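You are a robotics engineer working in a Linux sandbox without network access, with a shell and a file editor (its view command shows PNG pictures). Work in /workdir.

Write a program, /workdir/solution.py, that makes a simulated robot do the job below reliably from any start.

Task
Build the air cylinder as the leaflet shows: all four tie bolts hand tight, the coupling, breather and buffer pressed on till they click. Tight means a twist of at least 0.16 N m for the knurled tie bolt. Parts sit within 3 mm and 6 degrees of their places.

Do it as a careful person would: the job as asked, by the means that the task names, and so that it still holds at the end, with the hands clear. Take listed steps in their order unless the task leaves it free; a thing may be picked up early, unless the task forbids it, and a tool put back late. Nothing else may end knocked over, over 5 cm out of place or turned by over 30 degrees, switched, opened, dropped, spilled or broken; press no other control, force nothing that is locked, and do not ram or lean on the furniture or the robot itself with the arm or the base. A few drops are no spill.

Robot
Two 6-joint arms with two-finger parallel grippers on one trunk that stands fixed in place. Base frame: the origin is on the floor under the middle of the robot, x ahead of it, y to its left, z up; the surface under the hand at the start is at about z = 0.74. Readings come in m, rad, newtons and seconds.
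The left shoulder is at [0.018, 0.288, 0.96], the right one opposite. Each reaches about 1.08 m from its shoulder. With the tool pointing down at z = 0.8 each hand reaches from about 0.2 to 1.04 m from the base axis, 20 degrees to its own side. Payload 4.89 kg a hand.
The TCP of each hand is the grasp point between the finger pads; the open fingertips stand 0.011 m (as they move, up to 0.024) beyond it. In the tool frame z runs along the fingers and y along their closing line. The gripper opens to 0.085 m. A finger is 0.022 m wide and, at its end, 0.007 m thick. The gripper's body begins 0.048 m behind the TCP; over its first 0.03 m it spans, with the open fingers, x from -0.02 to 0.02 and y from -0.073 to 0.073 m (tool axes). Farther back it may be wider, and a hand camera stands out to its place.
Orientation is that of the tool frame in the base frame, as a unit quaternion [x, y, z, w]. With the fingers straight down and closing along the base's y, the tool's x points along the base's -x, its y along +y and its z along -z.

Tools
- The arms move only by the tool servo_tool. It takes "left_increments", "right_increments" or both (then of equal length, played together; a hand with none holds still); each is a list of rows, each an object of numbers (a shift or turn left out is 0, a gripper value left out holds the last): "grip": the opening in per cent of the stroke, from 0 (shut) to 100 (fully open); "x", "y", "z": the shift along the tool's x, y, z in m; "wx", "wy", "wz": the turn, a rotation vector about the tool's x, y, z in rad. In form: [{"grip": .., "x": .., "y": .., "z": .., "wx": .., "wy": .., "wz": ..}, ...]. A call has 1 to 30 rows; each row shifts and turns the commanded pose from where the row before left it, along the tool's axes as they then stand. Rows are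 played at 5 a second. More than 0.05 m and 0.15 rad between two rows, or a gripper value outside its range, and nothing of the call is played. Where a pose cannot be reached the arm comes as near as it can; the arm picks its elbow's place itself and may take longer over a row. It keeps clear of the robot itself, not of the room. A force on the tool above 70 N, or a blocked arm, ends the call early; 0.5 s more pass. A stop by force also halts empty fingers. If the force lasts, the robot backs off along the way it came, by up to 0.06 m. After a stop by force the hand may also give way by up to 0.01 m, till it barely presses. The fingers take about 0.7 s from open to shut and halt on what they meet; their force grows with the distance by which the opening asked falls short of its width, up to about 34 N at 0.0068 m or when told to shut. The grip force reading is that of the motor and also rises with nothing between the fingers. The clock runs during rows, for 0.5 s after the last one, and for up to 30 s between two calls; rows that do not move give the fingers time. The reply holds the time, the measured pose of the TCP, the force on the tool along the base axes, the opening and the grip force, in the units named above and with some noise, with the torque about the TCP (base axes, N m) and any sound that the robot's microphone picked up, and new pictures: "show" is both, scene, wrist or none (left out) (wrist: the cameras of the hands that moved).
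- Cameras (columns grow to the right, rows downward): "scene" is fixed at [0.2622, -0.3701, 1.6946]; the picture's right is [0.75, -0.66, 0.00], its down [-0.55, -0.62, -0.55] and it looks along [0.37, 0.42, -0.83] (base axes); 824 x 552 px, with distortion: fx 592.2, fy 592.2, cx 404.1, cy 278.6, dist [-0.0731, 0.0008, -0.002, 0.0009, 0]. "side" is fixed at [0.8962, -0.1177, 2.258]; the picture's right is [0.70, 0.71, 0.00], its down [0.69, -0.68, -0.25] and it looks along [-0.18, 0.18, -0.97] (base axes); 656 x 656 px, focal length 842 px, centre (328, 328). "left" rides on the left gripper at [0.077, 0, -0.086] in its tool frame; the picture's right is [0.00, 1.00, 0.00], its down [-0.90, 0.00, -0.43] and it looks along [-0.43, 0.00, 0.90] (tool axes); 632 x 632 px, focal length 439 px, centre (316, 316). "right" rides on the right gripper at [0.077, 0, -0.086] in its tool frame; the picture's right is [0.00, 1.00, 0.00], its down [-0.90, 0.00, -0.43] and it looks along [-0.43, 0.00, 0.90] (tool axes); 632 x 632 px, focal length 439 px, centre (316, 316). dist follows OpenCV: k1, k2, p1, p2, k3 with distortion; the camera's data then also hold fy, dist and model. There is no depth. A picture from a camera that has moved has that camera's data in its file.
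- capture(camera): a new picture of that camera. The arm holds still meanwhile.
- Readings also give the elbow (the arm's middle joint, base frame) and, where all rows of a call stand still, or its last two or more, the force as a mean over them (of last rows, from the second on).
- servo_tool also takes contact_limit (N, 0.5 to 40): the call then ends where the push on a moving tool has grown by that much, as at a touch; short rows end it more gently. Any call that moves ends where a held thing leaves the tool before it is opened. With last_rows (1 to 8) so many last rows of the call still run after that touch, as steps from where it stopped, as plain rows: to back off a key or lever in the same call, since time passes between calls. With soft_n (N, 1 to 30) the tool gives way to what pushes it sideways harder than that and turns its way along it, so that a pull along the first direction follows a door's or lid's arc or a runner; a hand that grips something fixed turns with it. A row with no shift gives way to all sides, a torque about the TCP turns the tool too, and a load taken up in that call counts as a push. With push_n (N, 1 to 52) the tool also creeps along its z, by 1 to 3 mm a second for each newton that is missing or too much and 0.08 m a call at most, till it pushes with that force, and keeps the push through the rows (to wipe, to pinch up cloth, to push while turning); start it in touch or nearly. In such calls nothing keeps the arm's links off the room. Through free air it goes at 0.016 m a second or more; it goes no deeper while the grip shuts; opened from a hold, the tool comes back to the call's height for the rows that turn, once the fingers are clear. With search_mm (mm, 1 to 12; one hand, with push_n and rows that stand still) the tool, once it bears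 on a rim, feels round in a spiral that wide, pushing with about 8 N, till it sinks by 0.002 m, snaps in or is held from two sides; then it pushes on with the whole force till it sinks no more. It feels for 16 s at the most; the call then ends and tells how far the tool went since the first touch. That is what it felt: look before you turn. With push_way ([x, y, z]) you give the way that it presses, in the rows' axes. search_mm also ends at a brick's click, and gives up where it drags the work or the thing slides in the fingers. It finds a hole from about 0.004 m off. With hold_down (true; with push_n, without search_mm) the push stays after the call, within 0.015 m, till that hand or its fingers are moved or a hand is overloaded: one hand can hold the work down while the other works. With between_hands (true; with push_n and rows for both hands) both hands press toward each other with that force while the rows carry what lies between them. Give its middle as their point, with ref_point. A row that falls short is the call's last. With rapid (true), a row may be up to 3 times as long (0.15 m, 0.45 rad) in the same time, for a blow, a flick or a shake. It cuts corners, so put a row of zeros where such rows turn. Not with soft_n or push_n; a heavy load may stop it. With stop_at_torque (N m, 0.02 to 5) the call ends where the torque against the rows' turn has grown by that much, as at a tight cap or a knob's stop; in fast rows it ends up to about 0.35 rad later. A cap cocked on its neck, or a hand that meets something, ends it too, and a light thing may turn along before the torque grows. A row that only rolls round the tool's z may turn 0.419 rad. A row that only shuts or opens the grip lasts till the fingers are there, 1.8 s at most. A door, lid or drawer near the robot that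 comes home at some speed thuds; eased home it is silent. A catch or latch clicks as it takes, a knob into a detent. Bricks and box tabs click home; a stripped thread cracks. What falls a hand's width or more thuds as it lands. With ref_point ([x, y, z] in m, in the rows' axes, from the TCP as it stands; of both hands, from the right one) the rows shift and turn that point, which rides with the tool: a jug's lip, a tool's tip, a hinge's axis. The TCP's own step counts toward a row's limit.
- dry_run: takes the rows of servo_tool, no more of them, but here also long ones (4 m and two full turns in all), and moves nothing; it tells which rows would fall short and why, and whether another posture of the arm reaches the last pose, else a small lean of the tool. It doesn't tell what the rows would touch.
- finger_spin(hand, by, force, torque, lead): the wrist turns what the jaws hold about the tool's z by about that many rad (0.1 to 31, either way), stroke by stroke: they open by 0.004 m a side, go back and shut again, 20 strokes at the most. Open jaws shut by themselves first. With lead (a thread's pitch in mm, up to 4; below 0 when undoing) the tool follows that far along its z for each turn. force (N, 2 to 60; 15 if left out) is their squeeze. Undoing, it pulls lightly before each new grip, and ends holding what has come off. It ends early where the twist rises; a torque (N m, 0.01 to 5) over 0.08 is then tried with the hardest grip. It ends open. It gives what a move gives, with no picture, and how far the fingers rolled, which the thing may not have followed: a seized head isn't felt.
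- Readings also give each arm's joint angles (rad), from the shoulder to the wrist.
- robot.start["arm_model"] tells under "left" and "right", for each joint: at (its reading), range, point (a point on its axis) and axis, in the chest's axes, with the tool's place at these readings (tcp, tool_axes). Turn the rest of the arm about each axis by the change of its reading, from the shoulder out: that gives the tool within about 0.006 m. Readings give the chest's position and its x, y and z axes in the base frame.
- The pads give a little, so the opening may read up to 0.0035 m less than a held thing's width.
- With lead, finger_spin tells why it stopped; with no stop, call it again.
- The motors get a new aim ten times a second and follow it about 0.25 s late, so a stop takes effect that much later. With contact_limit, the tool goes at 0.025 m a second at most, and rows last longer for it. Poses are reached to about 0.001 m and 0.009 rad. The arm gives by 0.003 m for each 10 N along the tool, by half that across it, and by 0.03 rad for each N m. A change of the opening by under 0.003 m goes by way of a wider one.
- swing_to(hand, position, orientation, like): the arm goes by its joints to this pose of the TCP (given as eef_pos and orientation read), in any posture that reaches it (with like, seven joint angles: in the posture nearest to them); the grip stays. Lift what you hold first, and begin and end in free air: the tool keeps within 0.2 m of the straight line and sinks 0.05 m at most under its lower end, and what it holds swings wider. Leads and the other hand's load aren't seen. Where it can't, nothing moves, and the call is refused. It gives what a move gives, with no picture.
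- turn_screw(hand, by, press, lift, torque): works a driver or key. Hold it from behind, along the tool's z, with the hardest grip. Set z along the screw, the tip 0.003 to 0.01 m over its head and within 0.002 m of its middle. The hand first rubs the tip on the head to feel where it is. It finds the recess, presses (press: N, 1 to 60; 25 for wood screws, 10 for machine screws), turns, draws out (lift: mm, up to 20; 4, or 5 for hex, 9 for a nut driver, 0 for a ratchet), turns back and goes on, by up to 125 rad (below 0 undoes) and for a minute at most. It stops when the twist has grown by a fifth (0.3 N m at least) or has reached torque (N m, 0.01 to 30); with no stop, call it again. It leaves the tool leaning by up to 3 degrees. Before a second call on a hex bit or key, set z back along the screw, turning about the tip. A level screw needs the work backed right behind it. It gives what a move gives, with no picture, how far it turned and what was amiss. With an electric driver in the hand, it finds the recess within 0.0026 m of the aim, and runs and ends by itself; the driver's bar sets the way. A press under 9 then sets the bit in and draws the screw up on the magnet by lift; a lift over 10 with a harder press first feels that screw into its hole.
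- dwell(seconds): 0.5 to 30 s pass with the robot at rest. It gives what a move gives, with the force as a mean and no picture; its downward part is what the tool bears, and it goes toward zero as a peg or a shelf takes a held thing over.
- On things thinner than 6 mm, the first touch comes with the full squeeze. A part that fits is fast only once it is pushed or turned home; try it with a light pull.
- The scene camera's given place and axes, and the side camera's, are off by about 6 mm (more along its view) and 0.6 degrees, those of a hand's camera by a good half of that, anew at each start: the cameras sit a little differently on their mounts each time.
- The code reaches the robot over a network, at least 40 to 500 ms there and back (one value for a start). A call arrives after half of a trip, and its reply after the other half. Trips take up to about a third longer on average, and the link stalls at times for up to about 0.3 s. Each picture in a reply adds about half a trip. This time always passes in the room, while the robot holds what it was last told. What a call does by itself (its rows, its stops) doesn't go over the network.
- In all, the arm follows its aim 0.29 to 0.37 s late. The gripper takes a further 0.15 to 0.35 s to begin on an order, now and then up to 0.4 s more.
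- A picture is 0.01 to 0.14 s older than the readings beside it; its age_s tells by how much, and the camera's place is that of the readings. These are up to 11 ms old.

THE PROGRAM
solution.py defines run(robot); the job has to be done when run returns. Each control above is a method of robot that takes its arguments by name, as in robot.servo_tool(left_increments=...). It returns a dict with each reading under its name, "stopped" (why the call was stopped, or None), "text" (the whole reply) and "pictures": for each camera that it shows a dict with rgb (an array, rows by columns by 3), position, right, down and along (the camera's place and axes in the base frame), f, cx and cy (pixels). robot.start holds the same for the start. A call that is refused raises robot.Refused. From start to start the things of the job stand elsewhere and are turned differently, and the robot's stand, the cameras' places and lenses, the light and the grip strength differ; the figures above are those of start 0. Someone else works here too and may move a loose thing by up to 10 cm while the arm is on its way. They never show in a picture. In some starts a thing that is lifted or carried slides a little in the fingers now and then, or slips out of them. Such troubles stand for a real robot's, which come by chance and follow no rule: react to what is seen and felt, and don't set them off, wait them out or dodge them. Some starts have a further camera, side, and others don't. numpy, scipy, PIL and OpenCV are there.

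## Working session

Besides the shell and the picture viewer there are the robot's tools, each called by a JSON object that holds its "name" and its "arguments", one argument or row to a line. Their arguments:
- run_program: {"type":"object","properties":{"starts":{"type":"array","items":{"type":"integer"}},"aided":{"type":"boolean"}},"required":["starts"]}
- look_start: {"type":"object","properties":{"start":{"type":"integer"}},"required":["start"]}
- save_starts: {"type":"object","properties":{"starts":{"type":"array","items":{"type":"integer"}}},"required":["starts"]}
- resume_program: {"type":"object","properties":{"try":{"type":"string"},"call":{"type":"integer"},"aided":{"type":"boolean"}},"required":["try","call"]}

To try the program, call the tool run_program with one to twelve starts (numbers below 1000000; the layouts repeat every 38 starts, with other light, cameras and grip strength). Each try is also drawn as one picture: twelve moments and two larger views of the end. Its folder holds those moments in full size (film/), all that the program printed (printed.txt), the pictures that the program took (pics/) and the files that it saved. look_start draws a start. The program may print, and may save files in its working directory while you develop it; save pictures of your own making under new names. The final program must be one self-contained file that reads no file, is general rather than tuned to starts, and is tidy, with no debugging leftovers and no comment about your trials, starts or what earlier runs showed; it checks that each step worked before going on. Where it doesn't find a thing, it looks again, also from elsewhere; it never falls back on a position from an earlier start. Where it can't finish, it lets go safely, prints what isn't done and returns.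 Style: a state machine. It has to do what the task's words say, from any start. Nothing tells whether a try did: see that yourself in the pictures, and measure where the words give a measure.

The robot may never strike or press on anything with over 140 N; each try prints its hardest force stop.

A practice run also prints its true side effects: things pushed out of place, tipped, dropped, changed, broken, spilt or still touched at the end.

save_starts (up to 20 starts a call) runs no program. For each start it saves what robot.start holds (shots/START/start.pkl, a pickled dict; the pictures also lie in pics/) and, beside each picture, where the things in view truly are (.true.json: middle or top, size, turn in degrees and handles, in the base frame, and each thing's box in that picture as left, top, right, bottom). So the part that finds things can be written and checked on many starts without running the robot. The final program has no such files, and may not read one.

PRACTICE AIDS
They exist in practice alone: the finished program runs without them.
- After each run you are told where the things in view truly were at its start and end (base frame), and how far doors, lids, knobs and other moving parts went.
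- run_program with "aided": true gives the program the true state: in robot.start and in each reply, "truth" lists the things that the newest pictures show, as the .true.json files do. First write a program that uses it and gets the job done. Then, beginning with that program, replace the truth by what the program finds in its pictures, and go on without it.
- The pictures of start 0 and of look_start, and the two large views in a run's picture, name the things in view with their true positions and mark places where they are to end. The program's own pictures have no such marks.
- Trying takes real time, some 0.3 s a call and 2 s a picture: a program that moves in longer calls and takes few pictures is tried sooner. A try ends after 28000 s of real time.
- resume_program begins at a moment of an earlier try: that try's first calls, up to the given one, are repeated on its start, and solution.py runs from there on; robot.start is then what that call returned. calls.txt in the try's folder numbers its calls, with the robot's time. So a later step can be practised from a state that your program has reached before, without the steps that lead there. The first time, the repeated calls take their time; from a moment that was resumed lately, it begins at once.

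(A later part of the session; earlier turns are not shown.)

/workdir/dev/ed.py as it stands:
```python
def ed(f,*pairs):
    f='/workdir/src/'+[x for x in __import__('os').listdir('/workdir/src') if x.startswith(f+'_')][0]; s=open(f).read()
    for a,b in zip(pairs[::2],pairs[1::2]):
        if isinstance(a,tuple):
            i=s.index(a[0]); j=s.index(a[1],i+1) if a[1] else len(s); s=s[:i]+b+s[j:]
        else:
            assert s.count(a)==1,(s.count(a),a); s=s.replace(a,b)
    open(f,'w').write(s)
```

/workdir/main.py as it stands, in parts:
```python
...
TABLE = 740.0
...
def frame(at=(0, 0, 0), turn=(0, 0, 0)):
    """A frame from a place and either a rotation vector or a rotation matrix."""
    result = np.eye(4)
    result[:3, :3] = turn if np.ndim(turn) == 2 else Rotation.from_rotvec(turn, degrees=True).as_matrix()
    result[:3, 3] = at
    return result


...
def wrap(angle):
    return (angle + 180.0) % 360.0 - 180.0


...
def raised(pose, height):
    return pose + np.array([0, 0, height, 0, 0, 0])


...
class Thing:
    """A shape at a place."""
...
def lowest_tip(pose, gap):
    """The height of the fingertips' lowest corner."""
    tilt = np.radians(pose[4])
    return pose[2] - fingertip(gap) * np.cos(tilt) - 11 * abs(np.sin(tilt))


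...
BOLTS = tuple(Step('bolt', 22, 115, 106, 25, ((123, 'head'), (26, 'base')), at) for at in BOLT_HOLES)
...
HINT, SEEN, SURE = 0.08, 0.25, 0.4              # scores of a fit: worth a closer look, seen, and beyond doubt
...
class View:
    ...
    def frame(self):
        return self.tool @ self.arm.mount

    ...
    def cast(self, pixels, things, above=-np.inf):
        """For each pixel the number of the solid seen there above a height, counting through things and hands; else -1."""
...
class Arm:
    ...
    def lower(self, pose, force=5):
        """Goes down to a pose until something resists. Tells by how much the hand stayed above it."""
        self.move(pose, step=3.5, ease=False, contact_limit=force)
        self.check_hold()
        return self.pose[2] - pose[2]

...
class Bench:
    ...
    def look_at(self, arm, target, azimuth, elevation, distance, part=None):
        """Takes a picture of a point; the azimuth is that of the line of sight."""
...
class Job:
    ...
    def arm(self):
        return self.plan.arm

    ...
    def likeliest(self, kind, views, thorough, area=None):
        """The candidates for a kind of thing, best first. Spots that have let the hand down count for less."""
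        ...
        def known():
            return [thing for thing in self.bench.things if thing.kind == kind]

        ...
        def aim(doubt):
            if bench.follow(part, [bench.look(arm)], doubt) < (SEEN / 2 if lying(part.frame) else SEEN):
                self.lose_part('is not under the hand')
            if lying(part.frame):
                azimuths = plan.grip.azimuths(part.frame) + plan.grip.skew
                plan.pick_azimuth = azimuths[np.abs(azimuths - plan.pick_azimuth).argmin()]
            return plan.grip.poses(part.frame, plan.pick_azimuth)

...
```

```bash
cd /workdir; cat src/c_vision.py; sed -n 1,60p src/b_models.py
```

```text
# ---------------------------------------------------------------- seeing

HINT, SEEN, SURE = 0.08, 0.25, 0.4              # scores of a fit: worth a closer look, seen, and beyond doubt
FAINTNESS = {'spring': 1.5, 'piston': 1.2}      # evens out the scores of things with weak outlines


def camera_frame(picture):
    axes = Rotation.from_matrix(np.array([picture['right'], picture['down'], picture['along']]).T)
    return frame(1000 * np.array(picture['position']), axes.as_matrix())


def balanced(rgb):
    """The picture divided by the colour and the smooth shading of the table top in it."""
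    image = cv2.GaussianBlur(rgb.astype(np.float32), (0, 0), 0.6) + 1
    small = cv2.resize(image, (79, 79), interpolation=cv2.INTER_AREA)
    light = small.mean(axis=2)
    bright = light > 0.68 * np.percentile(light[:60], 95)
    tint = small / light[..., None]
    white = np.median(tint[bright], axis=0)
    table = (bright & (np.abs(tint - white).max(axis=2) < 0.06)).astype(np.float32) + 1e-3
    for _ in range(3):
        shading = cv2.GaussianBlur(light * table, (0, 0), 9) / cv2.GaussianBlur(table, (0, 0), 9)
        shading = np.maximum(shading, 0.75 * np.median(light[bright]))
        table = np.where(light > 0.95 * shading, table, np.float32(1e-3))
    return image / (cv2.resize(shading, image.shape[1::-1])[..., None] * white)


def likeness(colours, paint):
    """How well each colour of an image fits a paint, from 0 to 1."""
    hue, saturation, value = np.moveaxis(cv2.cvtColor(colours, cv2.COLOR_RGB2HSV), 2, 0)
    hues, saturations, values = PAINTS[paint]
    misses = ((np.abs(wrap(hue - sum(hues) / 2)) - (hues[1] - hues[0]) / 2) / 5,
              np.maximum(saturations[0] - saturation, saturation - saturations[1]) / 0.07,
              np.maximum(values[0] - value, value - values[1]) / 0.06)
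    return np.exp(-sum(np.maximum(miss, 0) ** 2 for miss in misses))


@dataclass
class Edges:
    """Points of a thing's outline, each with the edges that the picture has across it."""

    points: np.ndarray
    pixels: np.ndarray
    normals: np.ndarray
    pulls: np.ndarray       # pixels along the normal for each mm that the point moves
    weights: np.ndarray
    offsets: np.ndarray     # pixels along the normal to each edge
    strengths: np.ndarray

    @staticmethod
    def join(parts):
        return Edges(*map(np.concatenate, zip(*(vars(part).values() for part in parts))))

    def closeness(self, shifts, tolerance):
        return self.strengths / (1 + ((self.offsets - shifts[..., None]) / np.float32(tolerance)) ** 2) ** 2

    def matches(self, shifts, tolerance):
        """For each shifted point, the offset of its best edge and how good that is."""
        closeness = self.closeness(shifts, tolerance)
        return self.offsets[np.arange(len(closeness)), closeness.argmax(axis=1)], closeness.max(axis=1) * self.weights


class View:
    """A picture of a hand's camera, with the hands as they stood."""

    def __init__(self, picture, arm, arms):
        self.arm = arm
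        self.tool = frame(arm.frame[:3, 3], (camera_frame(picture) @ inv(arm.nominal_mount))[:3, :3])
        self.focal, self.centre = picture['f'], np.array([picture['cx'], picture['cy']]) - 0.5
        self.image = balanced(picture['rgb'])
        self.size = np.array(self.image.shape[1::-1])
        self.layers = {}
        self.hands = [hand_thing(each.frame, each.gap) for each in arms]

    @property
    def frame(self):
        return self.tool @ self.arm.mount

    def project(self, points):
        local = apply(inv(self.frame), points)
        return self.focal * local[..., :2] / np.maximum(local[..., 2:], 1) + self.centre

    def inside(self, pixels, margin=4):
        return ((pixels > margin) & (pixels < self.size - 1 - margin)).all(axis=-1)

    def scale(self, point):
        """Pixels per mm at a point."""
        return self.focal / max(apply(inv(self.frame), point)[2], 50)

    def cast(self, pixels, things, above=-np.inf):
        """For each pixel the number of the solid seen there above a height, counting through things and hands; else -1."""
        camera = self.frame
        rays = np.column_stack([(pixels - self.centre) / self.focal, np.ones(len(pixels))]) @ camera[:3, :3].T
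        rays /= norm(rays, axis=1, keepdims=True)
        distances = [(camera[2, 3] - above) / np.maximum(-rays[:, 2], 1e-3)]
        for thing in (*things, *self.hands):
            origin, local = apply(inv(thing.frame), camera[:3, 3]), rays @ thing.frame[:3, :3]
            distances += [solid.hit(origin, local) for solid in thing.solids]
        return np.argmin(distances, axis=0) - 1

    def uncovered(self, things, height):
        """A mask of the pixels where neither the hands nor these things hide a level plane."""
        grid = np.moveaxis(np.mgrid[1.5:self.size[1]:4, 1.5:self.size[0]:4][::-1], 0, 2)
        free = (self.cast(grid.reshape(-1, 2), things, height) < 0).reshape(grid.shape[:2]).astype(np.float32)
        return cv2.resize(cv2.erode(free, np.ones((3, 3))), tuple(self.size))

    def layer(self, thing):
        """The image in which a thing stands out: for the spring, fine stripes are filled in with red."""
        if thing.solids[0].paint != 'coil':
            return self.image
        width = 2 * int(np.clip(2.2 * self.scale(thing.middle), 2, 14)) + 1
        if width not in self.layers:
            disc, grey = cv2.getStructuringElement(cv2.MORPH_ELLIPSE, (width, width)), self.image[..., 1].copy()
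            light, dark = (cv2.morphologyEx(grey, way, disc) for way in (cv2.MORPH_CLOSE, cv2.MORPH_OPEN))
            dimmed = light * (0.8 - 0.2 * np.tanh((0.89 - dark / light) / 0.05))
            self.layers[width] = cv2.GaussianBlur(cv2.merge([light, dimmed, dimmed]), (0, 0), 0.8)
        return self.layers[width]

    def outline(self, thing):
        """Points round each solid as seen from here, their outward normals, and the solids' numbers."""
        points, normals, owners = [], [], []
        for number, solid in enumerate(thing.solids):
            corners = apply(thing.frame, solid.corners)
            flat = self.project(corners)
            first = cv2.convexHull(flat.astype(np.float32), returnPoints=False)[:, 0]
            second = np.roll(first, -1)
            sides = flat[second] - flat[first]
            lengths = norm(sides, axis=1) + 1e-9
            ends = np.cumsum(lengths)
            along = np.arange(0, ends[-1], max(2.5, ends[-1] / 90))
            side = np.searchsorted(ends, along)
            share = ((ends[side] - along) / lengths[side])[:, None]
            points.append(share * corners[first[side]] + (1 - share) * corners[second[side]])
            normals.append(sides[side, ::-1] * (1, -1) / lengths[side, None])
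            owners.append(np.full(len(side), number))
        return map(np.concatenate, (points, normals, owners))

    def trace(self, thing, others, reach):
        """The visible outline of a thing with the edges within some pixels of it, or None."""
        points, normals, owners = self.outline(thing)
        pixels = self.project(points)
        if not self.inside(pixels).any():
            return None
        paints = np.array([s.paint for each in (thing, *others, *self.hands) for s in each.solids] + ['none'])
        inner, outer = np.split(self.cast(np.vstack([pixels - 0.8 * normals, pixels + 2 * normals]), [thing, *others]), 2)
        seen = self.inside(pixels) & (inner == owners) & (outer != owners)
        if seen.sum() < 6:
            return None
        points, pixels, normals = points[seen], pixels[seen], normals[seen]
        inner, outer = paints[inner[seen]], paints[outer[seen]]
        offsets, strengths = find_edges(self.layer(thing), pixels, normals, inner, inner != outer, reach)
        local = apply(inv(self.frame), points)
        pulls = np.column_stack([normals * self.focal, -(normals * (pixels - self.centre)).sum(axis=1)]) / local[:, 2:]
        weights = np.where((inner == outer) | (inner == 'any'), 0.5, 1.0)
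        return Edges(points, pixels, normals, pulls @ self.frame[:3, :3].T, weights, offsets, strengths)

    def filling(self, thing, others, ignored='any'):
        """How well the pixels that should show a thing have its colours, one paint aside."""
        flat = self.project(thing.corners)
        lines = np.linspace(np.clip(flat.min(axis=0), 0, self.size - 1), np.clip(flat.max(axis=0), 0, self.size - 1), 22)
        pixels = np.dstack(np.meshgrid(*lines.T)).reshape(-1, 2).round().astype(int)
        shown = self.cast(pixels, [thing, *others])
        colours = self.layer(thing)[pixels[:, 1], pixels[:, 0]][None]
        return np.concatenate([likeness(colours, solid.paint)[0, shown == number]
                               for number, solid in enumerate(thing.solids) if solid.paint not in ('any', ignored)])


def find_edges(image, pixels, normals, paints, bordered, reach):
    """The four best edges along each normal. An edge is good if it is sharp and a paint ends at it."""
    steps = np.arange(-np.ceil(reach) - 2, np.ceil(reach) + 2.1, 0.5)
    lines = pixels[:, None] + steps[:, None] * normals[:, None]
    beside = (normals[:, ::-1] * (1, -1))[:, None]
    colours = sum(cv2.remap(image, (lines + k * beside).astype(np.float32), None, cv2.INTER_CUBIC,
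                            borderMode=cv2.BORDER_REPLICATE) for k in (-1, 0, 1)).clip(0) / 3
    tones = np.sqrt(colours + 0.3)
    slope = norm(tones[:, 2:] - tones[:, :-2], axis=2)
    before, here, after = slope[:, 2:-4], slope[:, 3:-3], slope[:, 4:-2]
    like = np.ones(colours.shape[:2], np.float32)
    for paint in set(paints) - {'any'}:
        like[paints == paint] = likeness(colours[paints == paint], paint)
    ending = 1 - 0.55 * like[:, 8:] * (bordered & (paints != 'any'))[:, None]
    strength = ((here >= before) & (here > after)) * here ** 2 / (here ** 2 + 0.025 ** 2)
    strength = strength * (0.25 + 0.75 * like[:, :-8]) * ending
    offset = steps[4:-4] + (0.25 * (before - after) / np.minimum(before - 2 * here + after, -1e-6)).clip(-1, 1)
    best = np.argsort(-strength, axis=1)[:, :4]
    return (np.take_along_axis(values, best, axis=1).astype(np.float32) for values in (offset, strength))


def trace_all(thing, views, others, reach_mm):
    traces = [view.trace(thing, others, min(3 + reach_mm * view.scale(thing.middle), 45)) for view in views]
    traces = [trace for trace in traces if trace]
    return Edges.join(traces) if traces else None


def filling(thing, views, others, ignored='any'):
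    return np.concatenate([view.filling(thing, others, ignored) for view in views] + [[0.4]]).mean()


def best_step(edges, effect, taken, widths):
    """The step that puts an outline on its edges: a narrowing random search, then least squares.

    Steps count in standard deviations; effect holds the pixels that each one moves each point.
    """
    random = np.random.default_rng(0)
    trials = np.zeros((1, effect.shape[1]))
    typical = np.sqrt((effect ** 2).sum(axis=1).mean())
    for width in widths:
        scatter = width * random.normal(size=(400, effect.shape[1]))
        trials = np.vstack([trials, trials[random.integers(len(trials), size=400)] + scatter])
        closeness = edges.closeness((trials @ effect.T).astype(np.float32), max(1.5, 0.5 * width * typical))
        merit = closeness.max(axis=2) @ edges.weights - 0.5 * ((trials + taken) ** 2).sum(axis=1)
        trials = trials[np.argsort(-merit)[:12]]
    step = trials[0]
    for _ in range(6):
        offsets, weights = edges.matches(effect @ step, 1.5)
        step = np.linalg.solve(effect.T * weights @ effect + np.eye(len(step)), effect.T @ (weights * offsets) - taken)
    return step


def fit(thing, views, others, spread, axes=None):
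    """Moves a thing to where the views show it and tells how well they do, from 0 to 1.

    The spread is the doubt about its shift along and its turn about the axes of a frame.
    """
    spread = np.array(spread, float)
    axes = frame(thing.foot) if axes is None else axes
    others = [other for other in others if other is not thing]
    taken = np.zeros(6)
    corners = apply(inv(axes), thing.corners)
    doubt = np.hypot(spread[:3].max(), norm(np.cross(np.radians(spread[3:]), corners), axis=1).max())
    for reach, widths in ((2.2 * doubt, (1, 0.45, 0.2, 0.08)), (0.3 * doubt, (0.1,)), (0, ())):
        edges = trace_all(thing, views, others, reach)
        if edges is None:
            return 0.0
        pulls = edges.pulls @ axes[:3, :3]
        effect = np.hstack([pulls, np.radians(np.cross(apply(inv(axes), edges.points), pulls))]) * spread
        step = best_step(edges, effect, taken, widths)
        taken += step
        moved = axes @ frame(*np.split(step * spread, 2))
        thing.frame = moved @ inv(axes) @ thing.frame
        axes = frame(moved[:3, 3], axes[:3, :3])
    support = edges.matches(effect @ step, 2.0)[1].sum() / (edges.weights.sum() + 4)
    return float(FAINTNESS.get(thing.kind, 1) * support * np.sqrt(filling(thing, views, others, 'polished')))


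def fit_either(thing, views, others, narrow, wide, axes):
    """Fits a thing within a narrow spread, unless it fits clearly better within a wide one."""
    others = [other for other in others if other is not thing]
    rival = Thing(thing.kind, thing.frame)
    if fit(rival, views, others, wide, axes) > max(SEEN, fit(thing, views, others, narrow, axes)) + 0.07:
        thing.frame = rival.frame


def turn_to_vent(head, views):
    """Gives the head that quarter turn with which its vent is seen best."""
    def support(place):
        edges = trace_all(Thing('vent', place), views, [], 0)
        return edges.matches(np.zeros(len(edges.points)), 2.5)[1].mean() if edges else 0

    head.frame = max((head.frame @ frame(turn=(0, 0, turn)) for turn in (0, 90, 180, 270)), key=support)


def turn_to_socket(buffer, views, others):
    """Turns the buffer over if the views show its dark socket in its top, or none in its foot."""
    circle = Rotation.from_rotvec(np.outer(range(0, 360, 15), UP), degrees=True).apply((1, 0, 0))
    votes = 0
    for view, (height, outward) in itertools.product(views, ((0, -1), (16, 1))):
        eye = apply(inv(buffer.frame), view.frame[:3, 3]) - height * UP
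        facing = outward * eye[2] / norm(eye)
        pixels = view.project(apply(buffer.frame, [3 * circle, 8.5 * circle] + height * UP)).astype(np.float32)
        if facing > 0.25 and view.inside(pixels).all() and (view.cast(pixels[0], [buffer, *others]) == 0).all():
            middle, rim = np.median(cv2.remap(view.image, pixels, None, cv2.INTER_LINEAR), axis=(1, 2))
            votes += outward * facing ** 2 * np.clip(0.75 - middle / rim, -0.25, 0.25)
    if votes > 0:
        buffer.turn_over()


class TopView:
    """The bench from above, as a grid that the views are drawn onto."""

    ORIGIN, CELL, CELLS = np.array([500.0, -900.0]), 2.0, (420, 900)

    @classmethod
    def average(cls, views, images, things, height):
        """The mean of the images on a level plane where no thing hides it, and how many of them show each cell."""
        plane = np.array([[cls.CELL, 0, cls.ORIGIN[0]], [0, cls.CELL, cls.ORIGIN[1]], [0, 0, height], [0, 0, 1]])
        total = np.zeros((*cls.CELLS[::-1], 2), np.float32)
        rows, columns = np.ogrid[:cls.CELLS[1], :cls.CELLS[0]]
        for view, image in zip(views, images):
            mask = view.uncovered(things, height)
            lens = np.array([[view.focal, 0, view.centre[0]], [0, view.focal, view.centre[1]], [0, 0, 1]])
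            warp = lens @ (inv(view.frame) @ plane)[:3]
            depth = warp[2, 0] * columns + warp[2, 1] * rows + warp[2, 2]
            drawn = cv2.warpPerspective(np.dstack([image * mask, mask]), warp, cls.CELLS,
                                        flags=cv2.INTER_LINEAR | cv2.WARP_INVERSE_MAP)
            total += drawn * ((depth > 40) & (depth < 650))[..., None]
        return total[..., 0] / (total[..., 1] + 0.3), total[..., 1]

    @classmethod
    def shape(cls, solid, place):
        """A solid's outline from above, in cells from its middle."""
        flat = ((solid.corners - solid.middle) @ place[:3, :3].T)[:, :2] / cls.CELL
        return cv2.convexHull(flat.round().astype(np.int32))

    @classmethod
    def footprint(cls, solid, place, fringe):
        """A filter that answers to a patch of a solid's shape with nothing like it beyond a fringe."""
        shape = cls.shape(solid, place)
        half = int(np.abs(shape).max()) + 10
        beside = np.ones((2 * half + 1, 2 * half + 1), np.uint8)
        cv2.fillConvexPoly(beside, shape + half, 0)
        away = cls.CELL * cv2.distanceTransform(beside, cv2.DIST_L2, 5)
        patch, border = away <= fringe / 2, (away > fringe) & (away <= fringe + 10)
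        return patch / patch.sum() - 0.7 * border / border.sum()


def colour_map(kind, views, others, height):
    """A top view of where a thing's main colour shows at a height."""
    layers = [view.layer(Thing(kind, frame(apply(view.frame, (0, 0, view.frame[2, 3] - height))))) for view in views]
    return TopView.average(views, [likeness(layer, SHAPES[kind][0].paint) for layer in layers], others, height)[0]


def contrast_map(views, others, height):
    """A top view of sharp contrast away from known outlines: it tells bare steel from the shadows on the table."""
    steps = [cv2.morphologyEx(view.image.max(axis=2), cv2.MORPH_GRADIENT, np.ones((7, 7))) for view in views]
    top = TopView.average(views, [(step / 0.15 - 1).clip(0, 1) for step in steps], others, height)[0]
    rims = [((other.corners[:, :2] - TopView.ORIGIN) / TopView.CELL).astype(np.int32) for other in others]
    return cv2.polylines(top, [cv2.convexHull(rim) for rim in rims], True, 0, 12)


def guesses(kind, rests, views, others, area, count):
    """The spots at which a thing's most striking solid shows: how strongly, and the rests there, best first."""
    rod = kind == 'piston' and lying(rests[0])
    solid = SHAPES[kind][-1 if rod else 0]
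    height = apply(rests[0], solid.middle)[2]
    if rod:
        top, fringe = contrast_map(views, others, height), 5
    elif kind == 'piston':
        top, fringe = (contrast_map(views, others, height) + colour_map(kind, views, others, height)) / 2, 13
    else:
        top, fringe = colour_map(kind, views, others, height), 0
    low, high = (np.clip((corner - TopView.ORIGIN) / TopView.CELL, 0, TopView.CELLS).astype(int) for corner in area)
    top = np.pad(top, 80)[low[1]:high[1] + 160, low[0]:high[0] + 160]
    answers = np.array([cv2.filter2D(top, -1, TopView.footprint(solid, rest, fringe)) for rest in rests])
    answers = answers[:, 80:-80, 80:-80]
    best = answers.max(axis=0)
    found, least = [], max(0.06, 0.35 * best.max())
    for _ in range(count):
        _, value, _, cell = cv2.minMaxLoc(best)
        if value < least:
            break
        ranked = [rests[index] for index in np.argsort(-answers[:, cell[1], cell[0]])]
        shape = TopView.shape(solid, ranked[0]) + np.int32(cell)
        cv2.polylines(cv2.fillConvexPoly(best, shape, 0), [shape], True, 0, 10)
        spot = TopView.ORIGIN + TopView.CELL * (low + cell)
        found.append((value, [frame((*spot - apply(rest, solid.middle)[:2], 0)) @ rest for rest in ranked]))
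    return found


def calibrate(base, views, others):
    """Finds how the hand cameras sit on their mounts, together with the base's place, from views of it."""
    arms = list(dict.fromkeys(view.arm for view in views))
    start = base.frame

    def sightings(view, thing):
        edges = view.trace(thing, others, 3)
        if edges is None:
            return []
        offsets, weights = edges.matches(np.zeros(len(edges.points)), 2.0)
        targets = edges.pixels + edges.normals * offsets[:, None]
        return [(view, apply(inv(thing.frame), edges.points), targets, edges.normals * np.sqrt(weights)[:, None])]

    def misses(values):
        base.frame = start @ frame((*values[:2], 0), (0, 0, values[2]))
        for arm, error in zip(arms, values[3:].reshape(-1, 2, 3)):
            arm.mount = arm.nominal_mount @ frame(*error)
        return np.concatenate([((view.project(apply(base.frame, points)) - targets) * normals).sum(axis=1)
                               for view, points, targets, normals in seen] + [0.1 * values[3:]])

    seen = []
    for view in views:
        single = Thing('base', start)
        if fit(single, [view], others, (5, 5, 5, 0.4, 0.4, 1.5)) > 0.3:
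            seen += sightings(view, single)
    values = np.zeros(3 + 6 * len(arms))
    for _ in range(3):
        values = least_squares(misses, values, loss='soft_l1', f_scale=0.3).x
        misses(values)
        seen = [sighting for view in views for sighting in sightings(view, base)]
    return min(fit(base, [view for view in views if view.arm is arm], others, np.zeros(6)) for arm in arms)


# ---------------------------------------------------------------- shapes and colours

# Ranges of hue, saturation and brightness, with the table top as white.
PAINTS = {
    'any': ((0, 360), (0, 1), (0, 9)),
    'black': ((0, 360), (0, 0.4), (0, 0.28)),
    'slate': ((0, 360), (0, 0.2), (0.2, 0.5)),
    'steel': ((0, 360), (0, 0.12), (0.45, 0.85)),
    'polished': ((0, 360), (0, 0.38), (0.3, 0.8)),
    'bright': ((0, 360), (0, 0.14), (0.55, 9)),
    'table': ((0, 360), (0, 0.14), (0.76, 9)),
    'coil': ((340, 380), (0.11, 1), (0.2, 9)),
    'red': ((352, 368), (0.5, 1), (0.15, 9)),
    'orange': ((15, 25), (0.75, 1), (0.4, 9)),
    'bronze': ((23, 33), (0.61, 1), (0.25, 9)),
    'wood': ((27, 36), (0.35, 0.57), (0.3, 9)),
    'brass': ((38, 49), (0.55, 1), (0.25, 9)),
    'green': ((118, 142), (0.4, 1), (0.2, 9)),
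    'glass': ((185, 212), (0.16, 0.5), (0.3, 9)),
    'blue': ((225, 238), (0.62, 1), (0.2, 9)),
}


class Solid:
    """A convex prism from z0 to z1 whose section is a circle or a rectangle with rounded corners."""

    SIDES = 24

    def __init__(self, paint, z0, z1, half, corner=None, at=(0, 0), taper=0.0, bevel=0.4, bore=0.0, turn=(0, 0, 0)):
        self.paint, self.bore = paint, bore
        half = np.broadcast_to(half, 2)
        corner = half.min() if corner is None else corner
        bevel = min(bevel, (z1 - z0) / 3, corner / 2)
        angles = (np.arange(self.SIDES) + 0.5) * 2 * np.pi / self.SIDES
        ways = np.column_stack([np.cos(angles), np.sin(angles)]) / np.cos(np.pi / self.SIDES)

        def rim(z, inset):
            flat = at + np.sign(ways) * (half - corner) + ways * (corner - inset)
            return apply(frame(turn=turn), np.column_stack([flat, np.full(self.SIDES, z)]))

        self.corners = np.vstack([rim(z0, bevel), rim(z0 + bevel, 0), rim(z1 - bevel, taper), rim(z1, taper + bevel)])
        self.planes = np.unique(ConvexHull(np.vstack([rim(z0, 0), rim(z1, taper)])).equations.round(5), axis=0)
        self.middle = self.corners.mean(axis=0)
        self.radius = norm(self.corners - self.middle, axis=1).max()

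        grid = lattice((*-half, z0), (*half, z1), 5 if self.radius < 70 else 10)
        grid = grid[(np.abs(grid[:, :2]) == half).any(axis=1) | (grid[:, 2] == z1)]
        core = grid[:, :2].clip(corner - half, half - corner)
        bulge = grid[:, :2] - core
        grid[:, :2] = at + core + bulge * corner / np.maximum(norm(bulge, axis=1, keepdims=True), corner)
        self.skin = apply(frame(turn=turn), grid)

    def hit(self, origin, rays):
        """The distance along each unit ray at which it meets the solid; infinite for a miss."""
        distance = np.full(len(rays), np.inf)
        offset = self.middle - origin
        near = offset @ offset - (rays @ offset) ** 2 < self.radius ** 2
        if near.any():
            slope = rays[near] @ self.planes[:, :3].T + 1e-12
            cut = -(self.planes[:, :3] @ origin + self.planes[:, 3]) / slope
```

```bash
cd /workdir/dev; cat > e_tmp.py <<'EOF'
from ed import ed
ed('c','''"""For each pixel the number of the solid seen there above a height, counting through things and hands; else -1."""''',
'''"""For each pixel the number of the solid seen above a height, counting through things and hands; else -1."""''',
'''        inner, outer = np.split(self.cast(np.vstack([pixels - 0.8 * normals, pixels + 2 * normals]), [thing, *others]), 2)
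''','''        either_side = np.vstack([pixels - 0.8 * normals, pixels + 2 * normals])
        inner, outer = np.split(self.cast(either_side, [thing, *others]), 2)
''','''        lines = np.linspace(np.clip(flat.min(axis=0), 0, self.size - 1), np.clip(flat.max(axis=0), 0, self.size - 1), 22)
''','''        lines = np.linspace(*np.clip([flat.min(axis=0), flat.max(axis=0)], 0, self.size - 1), 22)
''')
ed('e','''        things = [Thing(seed.kind, frame(seed.middle, turn) @ frame(-seed.solids[0].middle))
                  for turn in Rotation.from_euler('ZYZ', turns, degrees=True).as_matrix() if score < SURE or length < 60]
''','''        turns = Rotation.from_euler('ZYZ', turns, degrees=True).as_matrix() if score < SURE or length < 60 else ()
        things = [Thing(seed.kind, frame(seed.middle, turn) @ frame(-seed.solids[0].middle)) for turn in turns]
''')
ed('f',('''        def known():''','''    def lose_part'''),
'''        known = [thing for thing in self.bench.things if thing.kind == kind]
        count = len(BOLTS) if kind == 'bolt' else 1
        if len(known) >= count:
            return
        for score, thing in self.likeliest(kind, self.views, any(self.setbacks.values())):
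            if score > least and len(known) < count and all(norm(thing.middle - twin.middle) > 18 for twin in known):
                known.append(thing)
                self.bench.things.append(thing)
                least = SEEN

''','''        sides = sorted(wrap(arm.aim[3] + np.array([-120, -60, 60, 120])), key=lambda side: abs(side + watcher.sign * 45))
        side_view = bench.look_at(watcher, target, sides[0], 24, 250)
''','''        sides = wrap(arm.aim[3] + np.array([-120, -60, 60, 120]))
        side_view = bench.look_at(watcher, target, sides[np.abs(sides + watcher.sign * 45).argmin()], 24, 250)
''','''                short = arm.lower(raised(over, max(depth - height - 2, TABLE + step.floor - lowest_tip(over, step.width))))
''','''                stroke = min(height + 2 - depth, lowest_tip(over, step.width) - TABLE - step.floor)
                short = arm.lower(raised(over, -stroke))
''')
EOF
python e_tmp.py; cd ..; cat src/*.py > main.py; cp main.py solution.py; python -m py_compile solution.py; awk 'length>120' solution.py | wc -l; python dev/t_dry.py one 1 | tail -1; python dev/t_stock.py 0 2>&1 | tail -5
```

```text
0
1 coup:r0 ring:r0 barr:l0 pist:l5 tube:l5 spri:l5 head:l5 bush:r10 bolt:r20 bolt:r0 bolt:r15 bolt:r10 brea:r0 buff:l5 rows 2388 [] 24s
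13 leaf:52,11!522/37 stan:55,29!126/3 boar:71,17!132/1 ring:60 head:80 barr:71,68 tube:70 coup:56 bolt:53,50,47,45 bush:57,11!270/0 brea:47,18!270/0 pist:58,16!189/0 buff:85,23!474/0 spri:81,11!365/0 13+0s
16 leaf:?,? stan:64,30!151/9 boar:73,30!129/0 ring:73 head:74 barr:68,68 tube:61 coup:49 bolt:56,54,52,50 bush:65 brea:41,18!379/0 pist:51,22!221/0 buff:66,22!1105/0 spri:70,11!822/0 15+0s
19 leaf:60!3/0,11!457/19 stan:72,27!105/4 boar:75,24!130/0 ring:68 head:67 barr:59,58 tube:62 coup:48 bolt:67,62,62,58 bush:71,12!324/0 brea:49,16!320/0 pist:48,21!347/0 buff:59,16!626/0 spri:70,70 16+0s
24 leaf:51,13!408/6 stan:60,24!118/10 boar:65,22!130/0 ring:62 head:81 barr:70 tube:77 coup:46 bolt:54,52,50,50 bush:59,9!44/0 brea:39,16!49/0 pist:53,17!172/0 buff:65,19!702/0 spri:81,12!289/0 16+0s
27 leaf:60,11!454/5 stan:70,27!111/5 boar:74,20!139/0 ring:69 head:70 barr:62,55 tube:63 coup:49 bolt:62,62,59,57 bush:71 brea:40,15!71/0 pist:55,17!206/0 buff:62,24!317/0 spri:41,11!467/0 17+0s
```

```bash
cd /workdir; ./mk; tail -3 solution.py | cut -c1-150
```

```text
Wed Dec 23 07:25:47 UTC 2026
    finally: pickle.dump(_REC,open('rec.pkl','wb'))
Bench.untangle=_quiet(Bench.untangle,lambda r,b,s,seed,v:_log(f'   untangle {s:.2f}>{r[0]:.2f}',r[1].foot.round(),f'L{lean(r[1].frame):.0f}',_err(r[1]
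RESUME=None
```

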